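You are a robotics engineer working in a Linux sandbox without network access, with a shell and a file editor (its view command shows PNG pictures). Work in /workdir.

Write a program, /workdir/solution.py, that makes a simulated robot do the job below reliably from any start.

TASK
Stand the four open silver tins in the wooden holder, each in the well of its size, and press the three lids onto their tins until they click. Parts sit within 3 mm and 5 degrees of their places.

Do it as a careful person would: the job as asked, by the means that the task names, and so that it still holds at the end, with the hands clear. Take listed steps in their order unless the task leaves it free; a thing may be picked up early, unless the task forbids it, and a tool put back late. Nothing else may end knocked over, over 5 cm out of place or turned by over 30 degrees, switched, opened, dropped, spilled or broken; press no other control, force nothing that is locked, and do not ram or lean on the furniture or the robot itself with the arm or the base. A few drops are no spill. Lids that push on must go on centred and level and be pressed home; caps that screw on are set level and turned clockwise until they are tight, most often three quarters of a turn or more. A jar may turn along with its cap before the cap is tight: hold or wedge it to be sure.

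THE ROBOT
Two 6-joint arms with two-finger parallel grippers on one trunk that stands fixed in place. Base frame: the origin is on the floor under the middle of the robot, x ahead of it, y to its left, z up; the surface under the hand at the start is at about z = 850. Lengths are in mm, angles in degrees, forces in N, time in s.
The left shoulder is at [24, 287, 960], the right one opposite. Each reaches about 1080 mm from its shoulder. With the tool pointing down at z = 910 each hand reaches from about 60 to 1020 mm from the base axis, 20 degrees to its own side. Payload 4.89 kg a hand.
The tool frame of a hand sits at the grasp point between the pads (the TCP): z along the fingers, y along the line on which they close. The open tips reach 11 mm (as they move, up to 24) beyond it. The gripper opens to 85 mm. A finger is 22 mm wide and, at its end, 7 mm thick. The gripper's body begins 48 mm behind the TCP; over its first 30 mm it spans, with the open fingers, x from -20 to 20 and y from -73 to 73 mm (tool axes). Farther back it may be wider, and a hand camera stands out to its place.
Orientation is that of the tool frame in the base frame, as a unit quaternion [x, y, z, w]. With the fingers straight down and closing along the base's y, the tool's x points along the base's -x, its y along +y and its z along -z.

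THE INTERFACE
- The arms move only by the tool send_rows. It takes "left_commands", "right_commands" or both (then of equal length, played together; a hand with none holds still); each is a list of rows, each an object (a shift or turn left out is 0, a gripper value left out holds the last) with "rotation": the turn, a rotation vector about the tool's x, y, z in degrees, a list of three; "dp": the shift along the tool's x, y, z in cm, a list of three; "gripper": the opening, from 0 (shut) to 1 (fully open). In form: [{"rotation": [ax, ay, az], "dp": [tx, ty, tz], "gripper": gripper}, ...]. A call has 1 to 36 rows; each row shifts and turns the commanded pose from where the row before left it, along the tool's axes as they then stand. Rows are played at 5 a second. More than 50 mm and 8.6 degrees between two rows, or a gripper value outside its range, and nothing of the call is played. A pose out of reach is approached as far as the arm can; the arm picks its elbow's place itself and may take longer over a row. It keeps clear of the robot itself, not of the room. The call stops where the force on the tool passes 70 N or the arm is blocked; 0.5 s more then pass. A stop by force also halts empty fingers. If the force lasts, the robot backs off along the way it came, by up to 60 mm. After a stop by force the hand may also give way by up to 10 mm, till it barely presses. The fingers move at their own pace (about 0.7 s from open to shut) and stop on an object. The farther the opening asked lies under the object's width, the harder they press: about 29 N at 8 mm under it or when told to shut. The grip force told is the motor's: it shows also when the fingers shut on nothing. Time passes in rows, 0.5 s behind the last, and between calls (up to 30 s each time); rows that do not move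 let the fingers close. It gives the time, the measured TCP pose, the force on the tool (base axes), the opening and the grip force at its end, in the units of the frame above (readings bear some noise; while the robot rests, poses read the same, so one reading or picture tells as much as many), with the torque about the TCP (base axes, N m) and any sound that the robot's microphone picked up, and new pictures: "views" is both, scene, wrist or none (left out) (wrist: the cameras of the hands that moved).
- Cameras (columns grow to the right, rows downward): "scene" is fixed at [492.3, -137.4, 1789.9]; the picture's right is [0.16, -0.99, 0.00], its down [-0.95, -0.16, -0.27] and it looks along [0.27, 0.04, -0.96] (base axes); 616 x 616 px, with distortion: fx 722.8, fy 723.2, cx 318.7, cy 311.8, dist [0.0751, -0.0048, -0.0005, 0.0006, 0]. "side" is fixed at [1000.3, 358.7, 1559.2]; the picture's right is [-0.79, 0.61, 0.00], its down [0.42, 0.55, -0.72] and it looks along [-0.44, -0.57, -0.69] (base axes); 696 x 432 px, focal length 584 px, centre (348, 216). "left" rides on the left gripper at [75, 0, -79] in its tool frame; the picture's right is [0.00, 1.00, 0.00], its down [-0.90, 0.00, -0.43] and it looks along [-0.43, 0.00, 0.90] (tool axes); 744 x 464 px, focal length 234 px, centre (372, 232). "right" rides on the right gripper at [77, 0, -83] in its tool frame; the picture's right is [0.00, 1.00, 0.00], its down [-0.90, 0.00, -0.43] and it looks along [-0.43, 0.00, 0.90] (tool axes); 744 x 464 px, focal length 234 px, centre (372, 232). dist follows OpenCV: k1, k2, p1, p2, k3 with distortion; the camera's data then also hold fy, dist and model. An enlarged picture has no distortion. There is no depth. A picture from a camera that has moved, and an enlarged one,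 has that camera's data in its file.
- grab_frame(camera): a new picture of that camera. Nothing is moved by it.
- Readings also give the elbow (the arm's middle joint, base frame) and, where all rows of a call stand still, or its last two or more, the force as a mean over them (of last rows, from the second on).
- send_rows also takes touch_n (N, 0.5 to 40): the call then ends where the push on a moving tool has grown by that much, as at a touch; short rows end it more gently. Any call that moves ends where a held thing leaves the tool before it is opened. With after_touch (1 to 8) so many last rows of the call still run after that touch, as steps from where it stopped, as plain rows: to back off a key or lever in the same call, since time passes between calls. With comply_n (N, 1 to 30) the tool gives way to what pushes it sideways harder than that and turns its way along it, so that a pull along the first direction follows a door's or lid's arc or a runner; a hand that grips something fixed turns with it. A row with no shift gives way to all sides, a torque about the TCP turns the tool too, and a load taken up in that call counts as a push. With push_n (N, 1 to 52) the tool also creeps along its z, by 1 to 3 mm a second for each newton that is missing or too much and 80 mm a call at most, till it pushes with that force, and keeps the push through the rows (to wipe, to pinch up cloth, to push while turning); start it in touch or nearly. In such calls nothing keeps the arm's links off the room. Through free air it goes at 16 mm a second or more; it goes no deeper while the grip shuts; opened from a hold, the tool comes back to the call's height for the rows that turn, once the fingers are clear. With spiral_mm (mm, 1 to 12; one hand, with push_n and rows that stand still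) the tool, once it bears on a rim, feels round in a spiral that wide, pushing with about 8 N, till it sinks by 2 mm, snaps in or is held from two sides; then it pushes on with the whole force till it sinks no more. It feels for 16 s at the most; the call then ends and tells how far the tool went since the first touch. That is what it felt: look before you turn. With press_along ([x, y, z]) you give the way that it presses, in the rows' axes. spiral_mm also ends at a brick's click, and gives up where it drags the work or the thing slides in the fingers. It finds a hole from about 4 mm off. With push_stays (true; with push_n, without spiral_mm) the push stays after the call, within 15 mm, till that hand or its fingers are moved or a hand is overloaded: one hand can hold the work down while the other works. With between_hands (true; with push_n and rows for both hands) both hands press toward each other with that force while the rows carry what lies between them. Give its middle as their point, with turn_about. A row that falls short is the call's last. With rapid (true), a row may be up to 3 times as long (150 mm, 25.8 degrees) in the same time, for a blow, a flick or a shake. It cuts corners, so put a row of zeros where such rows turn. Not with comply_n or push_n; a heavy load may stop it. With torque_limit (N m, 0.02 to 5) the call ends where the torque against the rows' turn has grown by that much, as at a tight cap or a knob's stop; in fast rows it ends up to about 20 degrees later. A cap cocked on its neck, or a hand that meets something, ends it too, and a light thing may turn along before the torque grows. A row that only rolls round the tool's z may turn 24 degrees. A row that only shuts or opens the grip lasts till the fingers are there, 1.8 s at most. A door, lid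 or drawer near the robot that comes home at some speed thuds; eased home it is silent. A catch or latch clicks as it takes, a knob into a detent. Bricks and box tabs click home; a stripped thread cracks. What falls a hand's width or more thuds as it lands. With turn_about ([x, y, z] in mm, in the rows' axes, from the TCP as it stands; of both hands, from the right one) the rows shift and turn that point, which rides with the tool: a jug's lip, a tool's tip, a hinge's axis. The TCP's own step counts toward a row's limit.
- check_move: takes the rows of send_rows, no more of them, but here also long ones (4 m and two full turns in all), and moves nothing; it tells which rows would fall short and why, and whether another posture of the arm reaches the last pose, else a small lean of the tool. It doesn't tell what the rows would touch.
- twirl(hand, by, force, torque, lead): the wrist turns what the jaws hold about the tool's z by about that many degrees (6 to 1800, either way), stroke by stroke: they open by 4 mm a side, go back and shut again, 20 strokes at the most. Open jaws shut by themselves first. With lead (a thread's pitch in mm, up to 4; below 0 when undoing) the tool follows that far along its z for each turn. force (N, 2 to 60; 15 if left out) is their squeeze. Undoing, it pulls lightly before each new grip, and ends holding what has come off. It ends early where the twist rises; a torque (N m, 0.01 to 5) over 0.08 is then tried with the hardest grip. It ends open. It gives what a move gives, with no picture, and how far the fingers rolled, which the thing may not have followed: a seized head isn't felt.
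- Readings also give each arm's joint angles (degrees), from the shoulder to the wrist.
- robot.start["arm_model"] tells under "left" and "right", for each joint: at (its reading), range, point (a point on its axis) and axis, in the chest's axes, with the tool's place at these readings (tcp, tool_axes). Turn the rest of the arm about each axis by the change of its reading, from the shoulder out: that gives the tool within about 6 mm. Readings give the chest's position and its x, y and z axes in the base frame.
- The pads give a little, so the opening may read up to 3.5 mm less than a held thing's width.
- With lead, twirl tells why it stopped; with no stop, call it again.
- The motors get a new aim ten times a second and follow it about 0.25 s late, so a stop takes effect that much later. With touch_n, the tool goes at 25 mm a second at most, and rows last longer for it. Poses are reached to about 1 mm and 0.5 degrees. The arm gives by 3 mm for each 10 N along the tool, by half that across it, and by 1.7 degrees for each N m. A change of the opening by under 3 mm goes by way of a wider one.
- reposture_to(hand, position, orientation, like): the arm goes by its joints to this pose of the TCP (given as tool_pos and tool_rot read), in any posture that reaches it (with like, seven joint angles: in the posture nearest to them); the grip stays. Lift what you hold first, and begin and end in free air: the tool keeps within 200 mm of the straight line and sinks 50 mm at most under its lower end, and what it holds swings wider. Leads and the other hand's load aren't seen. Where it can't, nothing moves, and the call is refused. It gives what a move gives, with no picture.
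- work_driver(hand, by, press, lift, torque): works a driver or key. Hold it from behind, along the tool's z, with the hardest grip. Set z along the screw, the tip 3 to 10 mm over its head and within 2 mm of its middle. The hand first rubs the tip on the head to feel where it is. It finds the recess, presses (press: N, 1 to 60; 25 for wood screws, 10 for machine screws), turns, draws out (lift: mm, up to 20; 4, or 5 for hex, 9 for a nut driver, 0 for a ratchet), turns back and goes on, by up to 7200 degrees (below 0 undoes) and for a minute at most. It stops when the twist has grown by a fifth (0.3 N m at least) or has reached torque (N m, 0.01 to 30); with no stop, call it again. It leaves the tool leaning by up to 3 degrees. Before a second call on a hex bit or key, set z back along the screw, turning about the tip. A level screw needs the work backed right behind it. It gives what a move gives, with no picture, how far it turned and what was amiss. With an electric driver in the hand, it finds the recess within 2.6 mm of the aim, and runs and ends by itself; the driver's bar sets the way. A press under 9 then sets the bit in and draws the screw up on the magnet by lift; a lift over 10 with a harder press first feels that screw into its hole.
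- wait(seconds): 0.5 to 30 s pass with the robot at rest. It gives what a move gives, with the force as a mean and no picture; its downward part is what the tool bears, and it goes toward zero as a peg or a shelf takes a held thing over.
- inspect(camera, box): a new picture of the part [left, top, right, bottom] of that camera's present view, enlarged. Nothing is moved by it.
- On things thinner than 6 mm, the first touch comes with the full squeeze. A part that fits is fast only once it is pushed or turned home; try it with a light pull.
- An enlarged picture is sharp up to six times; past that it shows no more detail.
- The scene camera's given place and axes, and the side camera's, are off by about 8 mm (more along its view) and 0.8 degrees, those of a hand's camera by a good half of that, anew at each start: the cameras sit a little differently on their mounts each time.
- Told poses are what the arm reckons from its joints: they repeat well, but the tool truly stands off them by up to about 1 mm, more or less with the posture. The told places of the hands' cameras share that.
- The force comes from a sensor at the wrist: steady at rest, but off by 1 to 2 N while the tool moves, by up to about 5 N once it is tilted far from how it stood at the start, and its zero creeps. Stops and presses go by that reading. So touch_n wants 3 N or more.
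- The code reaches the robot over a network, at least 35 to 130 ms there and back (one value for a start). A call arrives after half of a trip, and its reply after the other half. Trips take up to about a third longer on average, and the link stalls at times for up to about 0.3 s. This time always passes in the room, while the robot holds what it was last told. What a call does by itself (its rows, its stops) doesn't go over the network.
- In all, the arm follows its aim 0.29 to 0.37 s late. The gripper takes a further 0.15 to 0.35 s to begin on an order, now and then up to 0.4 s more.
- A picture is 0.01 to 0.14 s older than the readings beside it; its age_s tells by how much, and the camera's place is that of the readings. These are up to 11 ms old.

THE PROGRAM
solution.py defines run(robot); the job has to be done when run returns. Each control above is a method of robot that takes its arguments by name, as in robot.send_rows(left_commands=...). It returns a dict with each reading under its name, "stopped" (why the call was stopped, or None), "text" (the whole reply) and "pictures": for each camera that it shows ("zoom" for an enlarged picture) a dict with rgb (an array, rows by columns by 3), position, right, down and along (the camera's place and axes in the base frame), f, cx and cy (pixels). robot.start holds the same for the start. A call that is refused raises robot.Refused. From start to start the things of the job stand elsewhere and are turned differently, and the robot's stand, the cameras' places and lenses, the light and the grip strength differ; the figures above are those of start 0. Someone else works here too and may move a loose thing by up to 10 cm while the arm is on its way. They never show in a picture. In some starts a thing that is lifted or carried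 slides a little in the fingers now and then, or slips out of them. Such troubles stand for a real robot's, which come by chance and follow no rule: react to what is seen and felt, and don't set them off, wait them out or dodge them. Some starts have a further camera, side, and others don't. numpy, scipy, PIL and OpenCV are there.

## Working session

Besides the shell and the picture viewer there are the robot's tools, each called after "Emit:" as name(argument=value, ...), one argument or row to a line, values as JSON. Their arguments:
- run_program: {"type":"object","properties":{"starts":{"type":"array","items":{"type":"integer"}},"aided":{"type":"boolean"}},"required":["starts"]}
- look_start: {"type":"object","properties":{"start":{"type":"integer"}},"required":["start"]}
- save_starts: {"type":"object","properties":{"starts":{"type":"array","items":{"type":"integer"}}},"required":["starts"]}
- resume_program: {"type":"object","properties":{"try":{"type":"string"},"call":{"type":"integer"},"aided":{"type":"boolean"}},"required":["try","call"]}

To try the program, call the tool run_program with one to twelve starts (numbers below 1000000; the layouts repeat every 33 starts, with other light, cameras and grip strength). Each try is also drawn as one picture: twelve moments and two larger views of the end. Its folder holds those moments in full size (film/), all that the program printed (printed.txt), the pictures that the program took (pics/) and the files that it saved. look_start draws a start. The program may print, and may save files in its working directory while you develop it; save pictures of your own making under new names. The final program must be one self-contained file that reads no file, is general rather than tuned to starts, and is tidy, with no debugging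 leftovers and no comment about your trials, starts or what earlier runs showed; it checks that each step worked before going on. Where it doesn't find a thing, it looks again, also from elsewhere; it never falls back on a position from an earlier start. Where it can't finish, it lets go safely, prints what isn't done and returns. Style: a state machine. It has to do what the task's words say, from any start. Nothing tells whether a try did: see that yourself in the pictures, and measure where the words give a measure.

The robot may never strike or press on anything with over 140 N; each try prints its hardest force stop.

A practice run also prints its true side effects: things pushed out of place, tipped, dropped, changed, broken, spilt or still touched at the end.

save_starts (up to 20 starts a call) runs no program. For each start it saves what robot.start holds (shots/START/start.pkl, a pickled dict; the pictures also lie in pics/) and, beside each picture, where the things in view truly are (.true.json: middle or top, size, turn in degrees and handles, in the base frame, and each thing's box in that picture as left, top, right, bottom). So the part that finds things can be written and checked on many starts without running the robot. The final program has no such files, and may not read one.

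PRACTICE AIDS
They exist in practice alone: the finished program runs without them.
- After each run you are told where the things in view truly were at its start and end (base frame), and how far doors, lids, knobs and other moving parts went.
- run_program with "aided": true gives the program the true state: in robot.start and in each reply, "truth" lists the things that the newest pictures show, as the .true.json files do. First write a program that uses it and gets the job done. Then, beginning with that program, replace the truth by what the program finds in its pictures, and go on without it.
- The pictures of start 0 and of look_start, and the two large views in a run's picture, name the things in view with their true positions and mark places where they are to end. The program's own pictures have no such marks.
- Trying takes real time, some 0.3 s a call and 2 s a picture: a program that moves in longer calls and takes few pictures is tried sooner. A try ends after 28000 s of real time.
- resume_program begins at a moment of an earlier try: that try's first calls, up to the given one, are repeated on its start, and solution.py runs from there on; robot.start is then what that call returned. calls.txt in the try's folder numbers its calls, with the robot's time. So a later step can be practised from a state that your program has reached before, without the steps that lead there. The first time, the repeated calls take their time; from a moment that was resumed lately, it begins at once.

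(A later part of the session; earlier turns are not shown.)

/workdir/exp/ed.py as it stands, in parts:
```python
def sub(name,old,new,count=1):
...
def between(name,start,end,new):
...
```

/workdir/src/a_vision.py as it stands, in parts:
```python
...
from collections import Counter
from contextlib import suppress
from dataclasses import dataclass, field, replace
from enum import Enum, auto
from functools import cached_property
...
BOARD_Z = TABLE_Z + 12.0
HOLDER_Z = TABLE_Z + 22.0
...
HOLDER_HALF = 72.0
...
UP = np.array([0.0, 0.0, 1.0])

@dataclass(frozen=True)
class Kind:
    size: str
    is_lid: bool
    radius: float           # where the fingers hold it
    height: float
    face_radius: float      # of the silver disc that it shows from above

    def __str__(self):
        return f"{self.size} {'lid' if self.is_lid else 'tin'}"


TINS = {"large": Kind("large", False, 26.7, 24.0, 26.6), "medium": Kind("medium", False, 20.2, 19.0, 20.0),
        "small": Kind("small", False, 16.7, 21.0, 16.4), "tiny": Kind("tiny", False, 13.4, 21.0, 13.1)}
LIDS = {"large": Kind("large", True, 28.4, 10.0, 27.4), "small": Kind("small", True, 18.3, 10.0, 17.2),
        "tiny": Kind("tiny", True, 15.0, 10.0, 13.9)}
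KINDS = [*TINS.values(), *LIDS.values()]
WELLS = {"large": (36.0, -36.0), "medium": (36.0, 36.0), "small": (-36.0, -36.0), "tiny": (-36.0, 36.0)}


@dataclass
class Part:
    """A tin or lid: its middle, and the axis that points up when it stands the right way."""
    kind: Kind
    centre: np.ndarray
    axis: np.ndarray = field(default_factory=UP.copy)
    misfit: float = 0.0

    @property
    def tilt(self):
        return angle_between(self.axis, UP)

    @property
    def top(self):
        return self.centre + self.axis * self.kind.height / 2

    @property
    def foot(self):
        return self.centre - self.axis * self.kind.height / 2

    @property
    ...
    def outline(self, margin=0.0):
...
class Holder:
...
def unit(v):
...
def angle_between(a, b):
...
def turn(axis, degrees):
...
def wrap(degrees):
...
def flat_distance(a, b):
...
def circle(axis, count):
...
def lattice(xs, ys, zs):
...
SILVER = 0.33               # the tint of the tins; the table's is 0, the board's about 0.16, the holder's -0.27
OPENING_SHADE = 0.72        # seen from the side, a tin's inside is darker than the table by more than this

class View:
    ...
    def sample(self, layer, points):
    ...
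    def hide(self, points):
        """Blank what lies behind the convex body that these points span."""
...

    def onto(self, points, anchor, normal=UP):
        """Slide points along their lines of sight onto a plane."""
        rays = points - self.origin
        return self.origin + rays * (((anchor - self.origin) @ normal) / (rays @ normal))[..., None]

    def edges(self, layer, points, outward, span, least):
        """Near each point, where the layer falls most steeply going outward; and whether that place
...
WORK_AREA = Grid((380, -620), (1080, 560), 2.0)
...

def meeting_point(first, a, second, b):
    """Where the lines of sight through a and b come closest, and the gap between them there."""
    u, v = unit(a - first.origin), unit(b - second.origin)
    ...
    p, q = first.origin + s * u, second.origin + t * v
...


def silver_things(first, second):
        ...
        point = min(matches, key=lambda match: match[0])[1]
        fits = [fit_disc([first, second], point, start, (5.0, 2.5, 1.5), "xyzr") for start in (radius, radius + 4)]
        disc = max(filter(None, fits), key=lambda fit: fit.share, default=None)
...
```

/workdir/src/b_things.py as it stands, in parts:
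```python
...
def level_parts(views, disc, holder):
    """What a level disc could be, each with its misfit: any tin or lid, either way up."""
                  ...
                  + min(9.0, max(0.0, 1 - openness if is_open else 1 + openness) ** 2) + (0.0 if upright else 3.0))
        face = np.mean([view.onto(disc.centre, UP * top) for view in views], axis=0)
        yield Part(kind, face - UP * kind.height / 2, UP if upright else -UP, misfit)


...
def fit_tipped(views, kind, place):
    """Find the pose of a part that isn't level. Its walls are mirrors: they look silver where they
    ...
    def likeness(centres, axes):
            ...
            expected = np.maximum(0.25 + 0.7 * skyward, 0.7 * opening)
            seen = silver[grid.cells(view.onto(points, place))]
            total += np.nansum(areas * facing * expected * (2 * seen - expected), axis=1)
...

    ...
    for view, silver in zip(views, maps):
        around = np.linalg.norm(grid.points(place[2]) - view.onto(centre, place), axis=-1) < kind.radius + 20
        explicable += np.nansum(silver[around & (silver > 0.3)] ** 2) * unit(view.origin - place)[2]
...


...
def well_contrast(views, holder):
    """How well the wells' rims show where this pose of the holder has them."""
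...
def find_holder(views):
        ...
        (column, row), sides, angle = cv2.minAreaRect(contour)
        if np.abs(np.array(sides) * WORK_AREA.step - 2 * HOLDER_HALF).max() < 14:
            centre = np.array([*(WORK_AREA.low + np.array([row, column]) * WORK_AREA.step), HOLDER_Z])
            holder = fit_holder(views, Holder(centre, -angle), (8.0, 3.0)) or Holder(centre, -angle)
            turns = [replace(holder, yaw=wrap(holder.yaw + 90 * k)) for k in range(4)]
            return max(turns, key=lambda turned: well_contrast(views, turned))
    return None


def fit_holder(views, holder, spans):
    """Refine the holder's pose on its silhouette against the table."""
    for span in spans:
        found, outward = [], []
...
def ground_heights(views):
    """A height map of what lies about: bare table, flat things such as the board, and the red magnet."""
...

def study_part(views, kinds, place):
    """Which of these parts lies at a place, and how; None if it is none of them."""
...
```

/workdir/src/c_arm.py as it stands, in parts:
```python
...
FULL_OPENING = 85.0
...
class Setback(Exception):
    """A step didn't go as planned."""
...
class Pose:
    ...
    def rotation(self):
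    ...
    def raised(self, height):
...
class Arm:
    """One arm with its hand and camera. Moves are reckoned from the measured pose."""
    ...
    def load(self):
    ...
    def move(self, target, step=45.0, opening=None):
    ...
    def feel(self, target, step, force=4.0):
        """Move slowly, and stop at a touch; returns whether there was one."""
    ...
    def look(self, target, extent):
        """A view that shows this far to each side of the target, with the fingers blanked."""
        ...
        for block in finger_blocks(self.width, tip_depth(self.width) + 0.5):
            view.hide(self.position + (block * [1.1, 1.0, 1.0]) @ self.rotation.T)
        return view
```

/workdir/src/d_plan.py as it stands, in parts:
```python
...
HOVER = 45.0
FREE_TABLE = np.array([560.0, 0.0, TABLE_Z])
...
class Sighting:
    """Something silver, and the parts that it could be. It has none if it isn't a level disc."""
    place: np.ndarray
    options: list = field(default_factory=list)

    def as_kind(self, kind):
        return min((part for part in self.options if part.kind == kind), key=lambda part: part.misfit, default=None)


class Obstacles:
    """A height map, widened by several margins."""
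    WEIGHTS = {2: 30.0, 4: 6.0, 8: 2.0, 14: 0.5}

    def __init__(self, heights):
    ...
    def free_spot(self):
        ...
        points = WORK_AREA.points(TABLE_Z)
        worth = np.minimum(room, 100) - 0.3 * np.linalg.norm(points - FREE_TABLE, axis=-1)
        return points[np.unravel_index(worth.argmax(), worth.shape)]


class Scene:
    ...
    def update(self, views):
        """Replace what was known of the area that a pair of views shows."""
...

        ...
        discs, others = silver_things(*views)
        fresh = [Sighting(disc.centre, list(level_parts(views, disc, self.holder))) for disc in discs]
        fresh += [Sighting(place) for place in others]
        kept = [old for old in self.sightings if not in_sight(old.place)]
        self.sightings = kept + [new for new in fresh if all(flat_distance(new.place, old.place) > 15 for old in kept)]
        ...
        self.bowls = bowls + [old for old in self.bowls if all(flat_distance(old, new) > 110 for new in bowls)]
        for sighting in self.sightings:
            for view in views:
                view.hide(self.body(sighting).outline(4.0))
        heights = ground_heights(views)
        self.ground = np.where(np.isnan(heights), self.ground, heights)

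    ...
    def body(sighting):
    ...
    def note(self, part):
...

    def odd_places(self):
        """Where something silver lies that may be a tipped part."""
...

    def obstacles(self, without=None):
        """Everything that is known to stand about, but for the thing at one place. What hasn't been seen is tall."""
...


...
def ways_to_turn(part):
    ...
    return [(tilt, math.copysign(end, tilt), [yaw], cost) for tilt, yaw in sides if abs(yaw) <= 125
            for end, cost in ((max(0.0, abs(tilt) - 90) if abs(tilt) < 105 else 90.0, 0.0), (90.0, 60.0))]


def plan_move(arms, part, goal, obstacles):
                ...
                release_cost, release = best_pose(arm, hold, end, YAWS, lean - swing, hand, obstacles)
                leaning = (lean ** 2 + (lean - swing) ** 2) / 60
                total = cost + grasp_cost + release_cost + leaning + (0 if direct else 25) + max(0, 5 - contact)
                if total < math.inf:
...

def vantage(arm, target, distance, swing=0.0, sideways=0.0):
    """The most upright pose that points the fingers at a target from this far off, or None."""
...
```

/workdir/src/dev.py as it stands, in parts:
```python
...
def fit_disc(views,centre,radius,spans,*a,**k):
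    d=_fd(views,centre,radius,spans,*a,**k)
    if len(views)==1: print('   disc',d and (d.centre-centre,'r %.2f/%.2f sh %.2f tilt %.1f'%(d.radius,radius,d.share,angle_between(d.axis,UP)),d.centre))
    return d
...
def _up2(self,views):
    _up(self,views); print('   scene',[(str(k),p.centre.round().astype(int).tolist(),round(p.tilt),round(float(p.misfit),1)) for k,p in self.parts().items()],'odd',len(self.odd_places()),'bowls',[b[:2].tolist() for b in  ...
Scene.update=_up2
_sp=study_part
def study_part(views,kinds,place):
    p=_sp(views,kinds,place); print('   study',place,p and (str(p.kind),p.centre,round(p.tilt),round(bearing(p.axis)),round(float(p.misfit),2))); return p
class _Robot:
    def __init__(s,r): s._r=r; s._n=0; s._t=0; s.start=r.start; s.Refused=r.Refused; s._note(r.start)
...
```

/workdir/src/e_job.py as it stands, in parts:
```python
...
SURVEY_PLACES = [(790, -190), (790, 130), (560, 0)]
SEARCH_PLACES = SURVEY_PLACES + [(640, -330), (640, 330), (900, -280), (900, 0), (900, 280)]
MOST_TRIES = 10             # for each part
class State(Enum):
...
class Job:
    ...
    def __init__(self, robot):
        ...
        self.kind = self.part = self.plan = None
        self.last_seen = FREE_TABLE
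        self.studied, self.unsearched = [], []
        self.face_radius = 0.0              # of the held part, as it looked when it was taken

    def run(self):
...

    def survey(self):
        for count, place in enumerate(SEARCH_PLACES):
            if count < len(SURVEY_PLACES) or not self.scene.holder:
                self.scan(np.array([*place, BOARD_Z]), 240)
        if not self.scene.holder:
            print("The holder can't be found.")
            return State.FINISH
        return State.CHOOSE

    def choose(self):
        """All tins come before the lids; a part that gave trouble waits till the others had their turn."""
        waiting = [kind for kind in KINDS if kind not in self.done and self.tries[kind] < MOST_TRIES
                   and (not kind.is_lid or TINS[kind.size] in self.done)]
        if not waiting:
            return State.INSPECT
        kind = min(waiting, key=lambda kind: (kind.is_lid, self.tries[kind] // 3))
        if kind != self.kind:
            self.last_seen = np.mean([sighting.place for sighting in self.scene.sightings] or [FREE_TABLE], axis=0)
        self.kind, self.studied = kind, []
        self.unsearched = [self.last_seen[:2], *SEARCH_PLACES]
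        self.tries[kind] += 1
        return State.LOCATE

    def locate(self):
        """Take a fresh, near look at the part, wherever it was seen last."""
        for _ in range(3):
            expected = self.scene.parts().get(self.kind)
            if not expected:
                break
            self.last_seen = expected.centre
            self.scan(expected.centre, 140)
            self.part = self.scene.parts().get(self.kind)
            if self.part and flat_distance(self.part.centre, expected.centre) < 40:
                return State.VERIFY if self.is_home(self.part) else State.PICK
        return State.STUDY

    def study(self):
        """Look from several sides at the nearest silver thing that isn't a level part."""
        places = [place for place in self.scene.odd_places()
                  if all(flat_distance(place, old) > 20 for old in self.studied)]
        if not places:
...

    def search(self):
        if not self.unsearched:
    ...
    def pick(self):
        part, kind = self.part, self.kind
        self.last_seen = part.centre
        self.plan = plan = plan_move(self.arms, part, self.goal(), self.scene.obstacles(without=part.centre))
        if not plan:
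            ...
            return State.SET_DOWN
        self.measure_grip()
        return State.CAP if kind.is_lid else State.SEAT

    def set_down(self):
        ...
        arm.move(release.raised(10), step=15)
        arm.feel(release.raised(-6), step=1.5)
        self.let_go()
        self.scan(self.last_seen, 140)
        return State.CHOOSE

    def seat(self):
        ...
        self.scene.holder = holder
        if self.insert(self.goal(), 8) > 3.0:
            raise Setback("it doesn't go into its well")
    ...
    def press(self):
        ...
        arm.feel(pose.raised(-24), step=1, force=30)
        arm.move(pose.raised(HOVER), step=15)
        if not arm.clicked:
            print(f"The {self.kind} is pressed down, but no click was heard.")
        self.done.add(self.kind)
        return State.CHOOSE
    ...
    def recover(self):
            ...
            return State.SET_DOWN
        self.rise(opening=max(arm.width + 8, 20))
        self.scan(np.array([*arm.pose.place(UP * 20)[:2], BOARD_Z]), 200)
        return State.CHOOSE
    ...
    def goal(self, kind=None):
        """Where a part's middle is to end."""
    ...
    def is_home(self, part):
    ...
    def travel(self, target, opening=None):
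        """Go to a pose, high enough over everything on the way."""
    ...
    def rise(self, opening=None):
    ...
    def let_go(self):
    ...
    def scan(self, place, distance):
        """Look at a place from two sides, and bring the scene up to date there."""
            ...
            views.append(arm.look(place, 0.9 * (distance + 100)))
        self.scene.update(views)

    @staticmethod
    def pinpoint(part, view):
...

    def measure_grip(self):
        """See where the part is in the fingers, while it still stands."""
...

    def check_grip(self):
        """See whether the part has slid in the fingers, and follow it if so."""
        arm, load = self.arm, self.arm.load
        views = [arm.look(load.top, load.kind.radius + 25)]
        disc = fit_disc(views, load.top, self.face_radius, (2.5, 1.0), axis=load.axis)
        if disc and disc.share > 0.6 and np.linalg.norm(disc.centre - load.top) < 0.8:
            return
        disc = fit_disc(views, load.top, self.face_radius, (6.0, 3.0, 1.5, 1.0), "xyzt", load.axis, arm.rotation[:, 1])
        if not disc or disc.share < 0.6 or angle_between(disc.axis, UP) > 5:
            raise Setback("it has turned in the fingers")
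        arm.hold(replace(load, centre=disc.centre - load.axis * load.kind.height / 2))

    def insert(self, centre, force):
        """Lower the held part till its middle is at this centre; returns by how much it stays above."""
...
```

```bash
cd /workdir && python3 - <<'E'
import sys; sys.path.insert(0,'exp')
from ed import *
# fit_disc without the tilt
between('a_vision.py','@dataclass\nclass Disc','def meeting_point','''@dataclass
class Disc:
    centre: np.ndarray
    radius: float
    share: float            # how much of the outline that is in sight lies on the circle


def fit_disc(views, centre, radius, spans):
    """Fit a level circle to the outline of a silver face. A single view leaves its height as given."""
    state, outward = np.array([*centre, radius]), circle(UP, 72)
    free = np.array([1.0, 1.0, len(views) > 1, 1.0])

    def misses(change, traces):
        middle, size = (state + change * free)[:3], state[3] + change[3]
        return np.concatenate([np.linalg.norm(view.onto(points, middle) - middle, axis=1) - size
                               for view, points in traces])

    for span in spans:
        traces, in_sight = [], 0
        for view in views:
            found, seen, good = view.edges(view.tint, state[:3] + state[3] * outward, outward, span, 0.02)
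            if good.sum() < 24:
                return None
            traces.append((view, found[good]))
            in_sight += seen.sum()
        fit = least_squares(misses, np.zeros(4), args=(traces,), loss="cauchy", f_scale=0.15 + 0.08 * span)
        state = state + fit.x * free
        if not 8 < state[3] < 34 or np.linalg.norm(state[:3] - centre) > 30:
            return None
    tolerance = 0.25 + 0.0015 * np.linalg.norm(views[0].origin - state[:3])
    return Disc(state[:3], state[3], float((np.abs(fit.fun) < tolerance).sum() / in_sight))


def roughness(views, disc):
    """How much the brightness varies along the radius near the edge: large for an open mouth."""
    points = disc.centre + circle(UP, 48)[:, None] * (disc.radius - np.linspace(1.0, 5.0, 9))[None, :, None]
    spread = np.concatenate([np.ptp(view.sample(view.light, points), axis=1) for view in views])
    return float(np.nanmedian(spread))


''')
sub('a_vision.py','(5.0, 2.5, 1.5), "xyzr") for','(5.0, 2.5, 1.5)) for')
sub('a_vision.py','''    def onto(self, points, anchor, normal=UP):
        """Slide points along their lines of sight onto a plane."""
        rays = points - self.origin
        return self.origin + rays * (((anchor - self.origin) @ normal) / (rays @ normal))[..., None]
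''','''    def onto(self, points, z):
        """Slide points along their lines of sight to a height."""
        rays = points - self.origin
        return self.origin + rays * (z - self.origin[2]) / rays[..., 2:]
''')
sub('a_vision.py','view.onto(points, middle) - middle','view.onto(points, middle[2]) - middle')
sub('b_things.py','view.onto(disc.centre, UP * top)','view.onto(disc.centre, top)')
sub('b_things.py','view.onto(points, place))','view.onto(points, place[2]))')
sub('b_things.py','view.onto(centre, place), axis','view.onto(centre, place[2]), axis')
sub('a_vision.py','from contextlib import suppress\n','from contextlib import suppress\nfrom copy import deepcopy\n')

sub('b_things.py','''        if np.abs(np.array(sides) * WORK_AREA.step - 2 * HOLDER_HALF).max() < 14:
            centre = np.array([*(WORK_AREA.low + np.array([row, column]) * WORK_AREA.step), HOLDER_Z])
            holder = fit_holder(views, Holder(centre, -angle), (8.0, 3.0)) or Holder(centre, -angle)
            turns = [replace(holder, yaw=wrap(holder.yaw + 90 * k)) for k in range(4)]
            return max(turns, key=lambda turned: well_contrast(views, turned))
    return None
''','''        centre = np.array([*(WORK_AREA.low + np.array([row, column]) * WORK_AREA.step), HOLDER_Z])
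        is_square = np.abs(np.array(sides) * WORK_AREA.step - 2 * HOLDER_HALF).max() < 14
        holder = is_square and fit_holder(views, Holder(centre, -angle), (8.0, 3.0))
        if holder:
            turns = [replace(holder, yaw=wrap(holder.yaw + 90 * k)) for k in range(4)]
            contrasts = np.array([well_contrast(views, turned) for turned in turns])
            if contrasts.max() > 1.3 * np.sort(contrasts)[-2]:
                return turns[contrasts.argmax()]
    return None
''')
between('b_things.py','def study_part',None,'''def study_part(views, wanted, others, place):
    """Which part lies at a place, and how; None if it is none of these. In doubt it is the wanted one."""
    parts = [fit_tipped(views, kind, place) for kind in (wanted, *others)]
    part = min(parts, key=lambda part: part.misfit - 0.06 * (part.kind == wanted))
    return part if part.misfit < TIPPED_MISFIT else None
''')
sub('a_vision.py','''OPENING_SHADE =''','''TIPPED_MISFIT = 0.35        # a patch that a tipped part explains worse than this is something else
OPENING_SHADE =''')

# arm: rim patterns
sub('c_arm.py','''            view.hide(self.position + (block * [1.1, 1.0, 1.0]) @ self.rotation.T)
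        return view
''','''            view.hide(self.position + (block * [1.1, 1.0, 1.0]) @ self.rotation.T)
        return view

    def rim_patterns(self, shifts, tilts):
        """Picture the held part. For each tilt and shift that it may have undergone in the fingers,
        give the pattern of edges across where its rim would then be."""
        held, patterns = self.held, []
        view = self.look(self.load.top, held.kind.radius + 25)
        layer = 4 * view.tint if held.kind.is_lid else view.light
        radii = held.kind.radius + np.linspace(-4.5, 0.5, 15)
        band = held.top - held.centre + circle(held.axis, 60)[:, None] * radii[None, :, None]
        for tilt in tilts:
            points = held.centre + np.array(shifts)[:, None, None] + band @ turn([0, 1, 0], tilt).T
            slopes = np.diff(view.sample(layer, self.position + points @ self.rotation.T), axis=-1)
            patterns.append(np.tanh(np.nan_to_num(slopes) / 0.15).reshape(len(shifts), -1))
        return unit(np.array(patterns) + 1e-9)
''')

# scene
sub('d_plan.py','''    options: list = field(default_factory=list)

''','''    options: list = field(default_factory=list)
    views: list = field(default_factory=list)
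    tipped_misfits: dict = field(default_factory=dict)

    def misfit_tipped(self, kind):
        if kind not in self.tipped_misfits:
            self.tipped_misfits[kind] = fit_tipped(self.views, kind, self.place).misfit if self.views else math.inf
        return self.tipped_misfits[kind]

''')
sub('d_plan.py','''        fresh = [Sighting(disc.centre, list(level_parts(views, disc, self.holder))) for disc in discs]
        fresh += [Sighting(place) for place in others]
''','''        fresh = [Sighting(disc.centre, list(level_parts(views, disc, self.holder)), views) for disc in discs]
        fresh += [Sighting(place, [], views) for place in others]
''')
sub('d_plan.py','''        for sighting in self.sightings:
            for view in views:
                view.hide(self.body(sighting).outline(4.0))
        heights = ground_heights(views)
''','''        cleared = deepcopy(views)
        for sighting, view in product(self.sightings, cleared):
            view.hide(self.body(sighting).outline(4.0))
        heights = ground_heights(cleared)
''')
between('d_plan.py','    def odd_places','    def obstacles','''    def leads(self, kind):
        """The places where a part may be, the likeliest first: where it was recognised, then where it may lie tipped."""
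        parts = self.parts()
        if kind in parts:
            yield parts[kind].centre
        unexplained = [sighting for sighting in self.sightings
                       if all(flat_distance(sighting.place, part.centre) > 12 for part in parts.values())]
        for sighting in sorted(unexplained, key=lambda sighting: sighting.misfit_tipped(kind)):
            if sighting.misfit_tipped(kind) < TIPPED_MISFIT:
                yield sighting.place

''')
sub('d_plan.py','''        worth = np.minimum(room, 100) - 0.3 * np.linalg.norm(points - FREE_TABLE, axis=-1)
''','''        worth = np.minimum(room, 100) - 0.3 * np.linalg.norm(points - FREE_TABLE, axis=-1)
        worth[points[..., 0] < FREE_TABLE[0] - 50] = -np.inf
''')
sub('d_plan.py','(90.0, 60.0))]','(90.0, 40.0))]')
sub('d_plan.py','''                leaning = (lean ** 2 + (lean - swing) ** 2) / 60
''','''                leaning = (lean ** 2 + (lean - swing) ** 2) / (60 if tilt == 0 else 600)
''')

# job
sub('e_job.py','''        self.last_seen = FREE_TABLE
        self.studied, self.unsearched = [], []
        self.face_radius = 0.0              # of the held part, as it looked when it was taken
''','''        self.last_seen = dict.fromkeys(KINDS, FREE_TABLE)
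        self.visited, self.unsearched = [], []      # places, in this try to find the part
        self.rim_pattern = None             # of the held part, as it looked when it was taken
''')
between('e_job.py','    def survey(self)','    def search(self)','''    def survey(self):
        """Look over the table, and on till the holder has been seen."""
        earlier = self.scene.holder
        for count, place in enumerate(SEARCH_PLACES):
            if count < len(SURVEY_PLACES) or self.scene.holder is earlier:
                self.scan(np.array([*place, BOARD_Z]), 240)
        if self.scene.holder is earlier:
            print("The holder can't be found.")
            return State.FINISH
        return State.CHOOSE

    def choose(self):
        """All tins come before the lids; a part that gave trouble waits till the others had their turn."""
        waiting = [kind for kind in KINDS if kind not in self.done and self.tries[kind] < MOST_TRIES
                   and (not kind.is_lid or TINS[kind.size] in self.done)]
        if not waiting:
            return State.INSPECT
        self.kind = min(waiting, key=lambda kind: (kind.is_lid, self.tries[kind] // 3))
        self.visited, self.unsearched = [], [self.last_seen[self.kind][:2], *SEARCH_PLACES]
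        self.tries[self.kind] += 1
        return State.LOCATE

    def locate(self):
        """Take a fresh, near look at the next place where the part may be."""
        place = next((lead for lead in self.scene.leads(self.kind)
                      if all(flat_distance(lead, old) > 20 for old in self.visited)), None)
        if place is None:
            return State.SEARCH
        self.visited.append(place)
        self.scan(place, 140)
        self.part = self.scene.parts().get(self.kind)
        if self.part and flat_distance(self.part.centre, place) < 40:
            return State.VERIFY if self.is_home(self.part) else State.PICK
        near = [lead for lead in self.scene.leads(self.kind) if flat_distance(lead, place) < 25]
        self.visited += near[:1]
        return State.STUDY if near else State.LOCATE

    def study(self):
        """Look from several sides at the place just visited, where a part seems to lie tipped."""
        place, views = self.visited[-1], []
        for pose in filter(None, (vantage(self.arm, place, 85, swing) for swing in (-65, 0, 65))):
            self.travel(pose, opening=FULL_OPENING)
            views.append(self.arm.look(place, 75))
        missing = set(KINDS) - self.done - set(self.scene.parts()) - {self.kind}
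        self.part = study_part(views, self.kind, missing, place)
        if self.part:
            self.scene.note(self.part)
        return State.PICK if self.part and self.part.kind == self.kind else State.LOCATE

''')
sub('e_job.py','        self.last_seen = part.centre\n        self.plan =','        self.last_seen[kind] = part.centre\n        self.plan =')
sub('e_job.py','''        self.measure_grip()
''','''        self.rim_pattern = arm.rim_patterns([np.zeros(3)], [0.0])[0, 0]
''')
sub('e_job.py','''        arm.feel(release.raised(-6), step=1.5)
        self.let_go()
        self.scan(self.last_seen, 140)
        return State.CHOOSE
''','''        if not arm.feel(release.raised(-14), step=1.5):
            raise Setback("the table isn't felt")
        self.let_go()
        return State.SURVEY if self.plan.direct else State.CHOOSE
''')
sub('e_job.py','self.insert(self.goal(), 8) > 3.0','self.insert(self.goal(), 8) > 4.5')
sub('e_job.py','''        arm.move(pose.raised(HOVER), step=15)
        if not arm.clicked:
            print(f"The {self.kind} is pressed down, but no click was heard.")
''','''        proud = arm.position[2] - pose.position[2]
        arm.move(pose.raised(HOVER), step=15)
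        if abs(proud) > (3.0 if arm.clicked else 1.5):
            raise Setback("it isn't pressed home")
''')
sub('e_job.py','        self.last_seen = part.centre\n        self.scene.note','        self.last_seen[part.kind] = part.centre\n        self.scene.note')
sub('e_job.py','''        self.rise(opening=max(arm.width + 8, 20))
''','''        self.rise(opening=max(arm.width + 8, 20))
''')
sub('e_job.py','''        self.scene.update(views)
''','''        self.scene.update(views)
        self.last_seen.update({kind: part.centre for kind, part in self.scene.parts().items()})
''')
between('e_job.py','    def measure_grip','    def insert','''    def check_grip(self):
        """See whether the part has slid in the fingers since it was taken, and follow it if so."""
        steps, tilts = np.arange(-8, 8.5, 0.5), np.array([0.0, -6.0, 6.0, -12.0, 12.0])
        shifts = lattice(steps, [0], steps)
        likeness = self.arm.rim_patterns(shifts, tilts) @ self.rim_pattern
        likeness -= 0.01 * np.abs(tilts)[:, None] + 0.02 * np.linalg.norm(shifts, axis=1)
        tilt, shift = np.unravel_index(likeness.argmax(), likeness.shape)
        if tilts[tilt] or likeness.max() < 0.25:
            raise Setback("it has turned in the fingers")
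        self.arm.held.centre += shifts[shift]

''')
# dev logger
sub('dev.py',"""    if len(views)==1: print('   disc',d and (d.centre-centre,'r %.2f/%.2f sh %.2f tilt %.1f'%(d.radius,radius,d.share,angle_between(d.axis,UP)),d.centre))""",
"""    if len(views)==1: print('   disc',d and (d.centre-centre,'r %.2f/%.2f sh %.2f'%(d.radius,radius,d.share),d.centre))""")
sub('dev.py',"'odd',len(self.odd_places()),","'n',len(self.sightings),")
sub('dev.py',"""def study_part(views,kinds,place):
    p=_sp(views,kinds,place)""","""def study_part(views,wanted,kinds,place):
    p=_sp(views,wanted,kinds,place)""")
sub('dev.py',"class _Robot:","""_rp=Arm.rim_patterns
def _rp2(self,shifts,tilts):
    p=_rp(self,shifts,tilts)
    if len(tilts)>1:
        c=p@_J[0].rim_pattern; print('   grip','zero %.2f'%c[0,len(shifts)//2],[(t,round(float(x.max()),2),shifts[x.argmax()][::2].tolist()) for t,x in zip(tilts.tolist(),c)][:3])
    return p
Arm.rim_patterns=_rp2
class _Robot:""")
E
./build.sh dev; python3 -m pyflakes solution.py 2>/dev/null | head; python3 exp/t6.py 008_start9 | sed -n 3,5p
```

```text
1403 solution.py
008_start9 [55, 56, 57] ('tiny silver tin', 89) 1.2s [(93, -176, 0.09), (135, 179, 0.39), (67, -163, 0.19)] [ 1.02 -0.85 -0.87] [[(0.11, 0.85), (0.38, 1.35), (0.17, 0.9)], []]
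008_start9 [60, 61, 62] ('tiny silver tin', 89) 1.1s [(90, -138, 0.07), (135, 158, 0.29), (33, -52, 0.19)] [ 0.56 -0.54 -0.36] [[(0.19, 0.9), (0.4, 0.92)], [(0.25, 0.58)]]
008_start9 [65, 66, 67] ('tiny silver tin', 89) 1.2s [(91, -134, 0.09), (134, 162, 0.33), (33, -55, 0.21)] [ 0.06 -0.87  0.55] [[(0.16, 1.19), (0.4, 0.92)], [(0.28, 0.59)]]
```

Emit:
run_program(
  starts=[0,9,17],
  aided=true,
)

```text
start 0: the program ran to its end; ended at 453 s after 272 calls; force stops 0; side effects: none; picture: runs/009_start0/film.png
truly, at the start (base frame, mm): tiny silver tin middle [720.0, -320.0, 866.0], turned -80.0 degrees; small silver tin middle [909.0, -203.0, 873.0], turned -95.0 degrees; silver disc tin middle [806.0, -186.0, 871.0], turned 37.0 degrees; large silver tin middle [869.0, -288.0, 874.0], turned -28.0 degrees; tiny silver lid middle [740.0, -105.0, 855.0], turned -90.0 degrees; small silver lid middle [743.0, -39.0, 855.0], turned -75.0 degrees; large silver lid middle [746.0, 45.0, 855.0], turned -108.0 degrees; glass bowl middle [768.0, -410.0, 890.0], turned -95.0 degrees; small binder clip lever middle [771.0, -420.0, 879.0], turned to -0.0 degrees (shut 0.0, open 160.0); small binder clip lever middle [771.0, -420.0, 876.0], turned to -0.0 degrees (shut 0.0, open 160.0); small binder clip jaw middle [767.0, -414.0, 874.0], turned to -0.0 degrees (shut 0.0, open 38.0); small binder clip middle [766.0, -414.0, 872.0], turned -115.0 degrees; small binder clip jaw middle [787.0, -425.0, 879.0], turned to -0.0 degrees (shut 0.0, open 38.0); small binder clip middle [787.0, -425.0, 877.0], turned 71.0 degrees; pick-up magnet middle [740.0, 120.0, 872.0], turned -90.0 degrees; kitchen scale tare button middle [764.0, 195.0, 869.0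], slid to -0.0 (shut 0.0, open 2.0)
truly, at the end (base frame, mm): tiny silver tin middle [840.0, 32.0, 874.0], turned -51.0 degrees; small silver tin middle [839.0, -40.0, 874.0], turned -85.0 degrees; silver disc tin middle [910.0, 31.0, 873.0], turned 54.0 degrees; large silver tin middle [910.0, -40.0, 876.0], turned -11.0 degrees; tiny silver lid middle [840.0, 32.0, 881.0], turned -20.0 degrees; small silver lid middle [839.0, -40.0, 881.0], turned -65.0 degrees; large silver lid middle [910.0, -40.0, 884.0], turned -137.0 degrees; glass bowl middle [768.0, -410.0, 890.0], turned -95.0 degrees; small binder clip jaw middle [767.0, -414.0, 874.0], turned to -0.0 degrees (shut 0.0, open 38.0); small binder clip lever middle [771.0, -420.0, 879.0], turned to -0.0 degrees (shut 0.0, open 160.0); small binder clip middle [766.0, -414.0, 872.0], turned -115.0 degrees; aa battery middle [737.0, 550.0, 857.0], turned -82.0 degrees; small binder clip lever middle [771.0, -420.0, 876.0], turned to -0.0 degrees (shut 0.0, open 160.0); cell tester middle [769.0, 425.0, 862.0], turned -90.0 degrees; small binder clip jaw middle [787.0, -425.0, 879.0], turned to -0.0 degrees (shut 0.0, open 38.0); small binder clip middle [787.0, -425.0, 877.0], turned 71.0 degrees
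truly, parts that move: small binder clip lever turns from 0 (shut) to 160 (open) degrees: -0 at the start, -0 to -0 on the way, -0 at the end; small binder clip lever turns from 0 (shut) to 160 (open) degrees: -0 at the start, -0 to -0 on the way, -0 at the end; small binder clip jaw turns from 0 (shut) to 38 (open) degrees: -0 at the start, -0 to -0 on the way, -0 at the end; small binder clip jaw turns from 0 (shut) to 38 (open) degrees: -0 at the start, -0 to -0 on the way, -0 at the end; kitchen scale tare button slides from 0 (shut) to 2 (open) mm: -0 at the start, -0 to -0 on the way, -0 at the end; small binder clip jaw turns from 0 (shut) to 38 (open) degrees: -0 at the start, -0 to -0 on the way, -0 at the end; small binder clip lever turns from 0 (shut) to 160 (open) degrees: -0 at the start, -0 to -0 on the way, -0 at the end; blue binder clip jaw turns from 0 (shut) to 38 (open) degrees: -0 at the start, -0 to -0 on the way, -0 at the end
seat (tiny tin): it slipped out of the fingers
All four tins stand in their wells, and the lids are on. t 453.3

start 9: the program ran to its end; ended at 469 s after 260 calls; force stops 0; side effects: none; picture: runs/009_start9/film.png
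truly, at the start (base frame, mm): tiny silver tin middle [725.0, -258.0, 863.0], turned 94.0 degrees; small silver tin middle [930.0, -137.0, 873.0], turned 78.0 degrees; silver disc tin middle [842.0, -157.0, 871.0], turned 93.0 degrees; large silver tin middle [901.0, -246.0, 874.0], turned -108.0 degrees; tiny silver lid middle [717.0, -61.0, 855.0], turned -95.0 degrees; small silver lid middle [759.0, 8.0, 855.0], turned -104.0 degrees; large silver lid middle [727.0, 104.0, 855.0], turned -82.0 degrees; glass bowl middle [799.0, -384.0, 890.0], turned -90.0 degrees; small binder clip jaw middle [798.0, -389.0, 874.0], turned to -0.0 degrees (shut 0.0, open 38.0); pick-up magnet middle [740.0, 170.0, 872.0], turned -90.0 degrees; small binder clip lever middle [802.0, -394.0, 879.0], turned to -0.0 degrees (shut 0.0, open 160.0); small binder clip middle [798.0, -388.0, 872.0], turned -109.0 degrees; small binder clip lever middle [802.0, -393.0, 876.0], turned to -0.0 degrees (shut 0.0, open 160.0)
truly, at the end (base frame, mm): tiny silver tin middle [851.0, 86.0, 874.0], turned 92.0 degrees; small silver tin middle [840.0, 15.0, 874.0], turned 87.0 degrees; silver disc tin middle [921.0, 76.0, 873.0], turned 92.0 degrees; large silver tin middle [910.0, 3.0, 876.0], turned -84.0 degrees; tiny silver lid middle [851.0, 86.0, 881.0], turned -85.0 degrees; small silver lid middle [840.0, 15.0, 881.0], turned -124.0 degrees; large silver lid middle [910.0, 3.0, 884.0], turned -29.0 degrees; cell tester middle [769.0, 475.0, 862.0], turned -90.0 degrees; aa battery middle [737.0, 600.0, 857.0], turned -82.0 degrees; glass bowl middle [799.0, -384.0, 890.0], turned -90.0 degrees; small binder clip jaw middle [798.0, -389.0, 874.0], turned to -0.0 degrees (shut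 0.0, open 38.0); small binder clip middle [798.0, -388.0, 872.0], turned -109.0 degrees; small binder clip lever middle [802.0, -394.0, 879.0], turned to -0.0 degrees (shut 0.0, open 160.0); small binder clip lever middle [802.0, -393.0, 876.0], turned to -0.0 degrees (shut 0.0, open 160.0)
truly, parts that move: small binder clip jaw turns from 0 (shut) to 38 (open) degrees: -0 at the start, -0 to -0 on the way, -0 at the end; small binder clip lever turns from 0 (shut) to 160 (open) degrees: -0 at the start, -0 to -0 on the way, -0 at the end; small binder clip lever turns from 0 (shut) to 160 (open) degrees: -0 at the start, -0 to -0 on the way, -0 at the end; small binder clip jaw turns from 0 (shut) to 38 (open) degrees: -0 at the start, -0 to -0 on the way, -0 at the end; small binder clip jaw turns from 0 (shut) to 38 (open) degrees: -0 at the start, -0 to -0 on the way, -0 at the end; kitchen scale tare button slides from 0 (shut) to 2 (open) mm: -0 at the start, -0 to -0 on the way, -0 at the end; cell tester test button slides from 0 (shut) to 5 (open) mm: -0 at the start, -0 to -0 on the way, -0 at the end; small binder clip lever turns from 0 (shut) to 160 (open) degrees: -0 at the start, -0 to -0 on the way, -0 at the end
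seat (tiny tin): it slipped out of the fingers
cap (large lid): it slipped out of the fingers
All four tins stand in their wells, and the lids are on. t 468.7

start 17: the program ran to its end; ended at 370 s after 222 calls; force stops 0; side effects: none; picture: runs/009_start17/film.png
truly, at the start (base frame, mm): tiny silver tin middle [674.0, -142.0, 863.0], turned -85.0 degrees; small silver tin middle [852.0, -18.0, 873.0], turned 83.0 degrees; silver disc tin middle [787.0, -28.0, 871.0], turned -90.0 degrees; large silver tin middle [835.0, -115.0, 874.0], turned -90.0 degrees; tiny silver lid middle [687.0, 100.0, 855.0], turned -109.0 degrees; small silver lid middle [700.0, 164.0, 855.0], turned -151.0 degrees; large silver lid middle [689.0, 245.0, 855.0], turned -124.0 degrees; pick-up magnet middle [690.0, 320.0, 872.0], turned -90.0 degrees; kitchen scale tare button middle [714.0, 395.0, 869.0], slid to -0.0 (shut 0.0, open 2.0); glass bowl middle [749.0, -234.0, 890.0], turned -90.0 degrees; small binder clip jaw middle [748.0, -239.0, 874.0], turned to -0.0 degrees (shut 0.0, open 38.0); small binder clip lever middle [752.0, -244.0, 879.0], turned to -0.0 degrees (shut 0.0, open 160.0); small binder clip middle [748.0, -239.0, 872.0], turned -109.0 degrees; small binder clip lever middle [752.0, -244.0, 876.0], turned to -0.0 degrees (shut 0.0, open 160.0); small binder clip jaw middle [769.0, -248.0, 879.0], turned to -0.0 degrees (shut 0.0, open 38.0); small binder clip middle [769.0, -248.0, 877.0], turned 77.0 degrees
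truly, at the end (base frame, mm): tiny silver tin middle [790.0, 230.0, 874.0], turned -82.0 degrees; small silver tin middle [791.0, 159.0, 874.0], turned 92.0 degrees; silver disc tin middle [861.0, 231.0, 873.0], turned -120.0 degrees; large silver tin middle [863.0, 159.0, 876.0], turned -69.0 degrees; tiny silver lid middle [790.0, 230.0, 881.0], turned -100.0 degrees; small silver lid middle [791.0, 159.0, 881.0], turned -141.0 degrees; large silver lid middle [863.0, 159.0, 884.0], turned -164.0 degrees; pick-up magnet middle [690.0, 320.0, 872.0], turned -90.0 degrees; kitchen scale tare button middle [714.0, 395.0, 869.0], slid to -0.0 (shut 0.0, open 2.0); foam screen wiper middle [730.0, -570.0, 865.0]; cell tester spring contact middle [686.0, 655.0, 869.0], slid to -0.0 (shut 0.0, open 1.0); cell tester test button middle [740.0, 594.0, 876.0], slid to -0.0 (shut 0.0, open 5.0); usb stick middle [700.0, -650.0, 854.0], turned -65.0 degrees; cell tester middle [719.0, 625.0, 862.0], turned -90.0 degrees; glass bowl middle [749.0, -234.0, 890.0], turned -90.0 degrees; small binder clip lever middle [752.0, -244.0, 879.0], turned to -0.0 degrees (shut 0.0, open 160.0)
truly, parts that move: kitchen scale tare button slides from 0 (shut) to 2 (open) mm: -0 at the start, -0 to -0 on the way, -0 at the end; small binder clip jaw turns from 0 (shut) to 38 (open) degrees: -0 at the start, -0 to -0 on the way, -0 at the end; small binder clip lever turns from 0 (shut) to 160 (open) degrees: -0 at the start, -0 to -0 on the way, -0 at the end; small binder clip lever turns from 0 (shut) to 160 (open) degrees: -0 at the start, -0 to -0 on the way, -0 at the end; small binder clip jaw turns from 0 (shut) to 38 (open) degrees: -0 at the start, -0 to -0 on the way, -0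 at the end; cell tester test button slides from 0 (shut) to 5 (open) mm: -0 at the start, -0 to -0 on the way, -0 at the end; cell tester spring contact slides from 0 (shut) to 1 (open) mm: -0 at the start, -0 to -0 on the way, -0 at the end; small binder clip lever turns from 0 (shut) to 160 (open) degrees: -0 at the start, -0 to -0 on the way, -0 at the end
All four tins stand in their wells, and the lids are on. t 369.7
```

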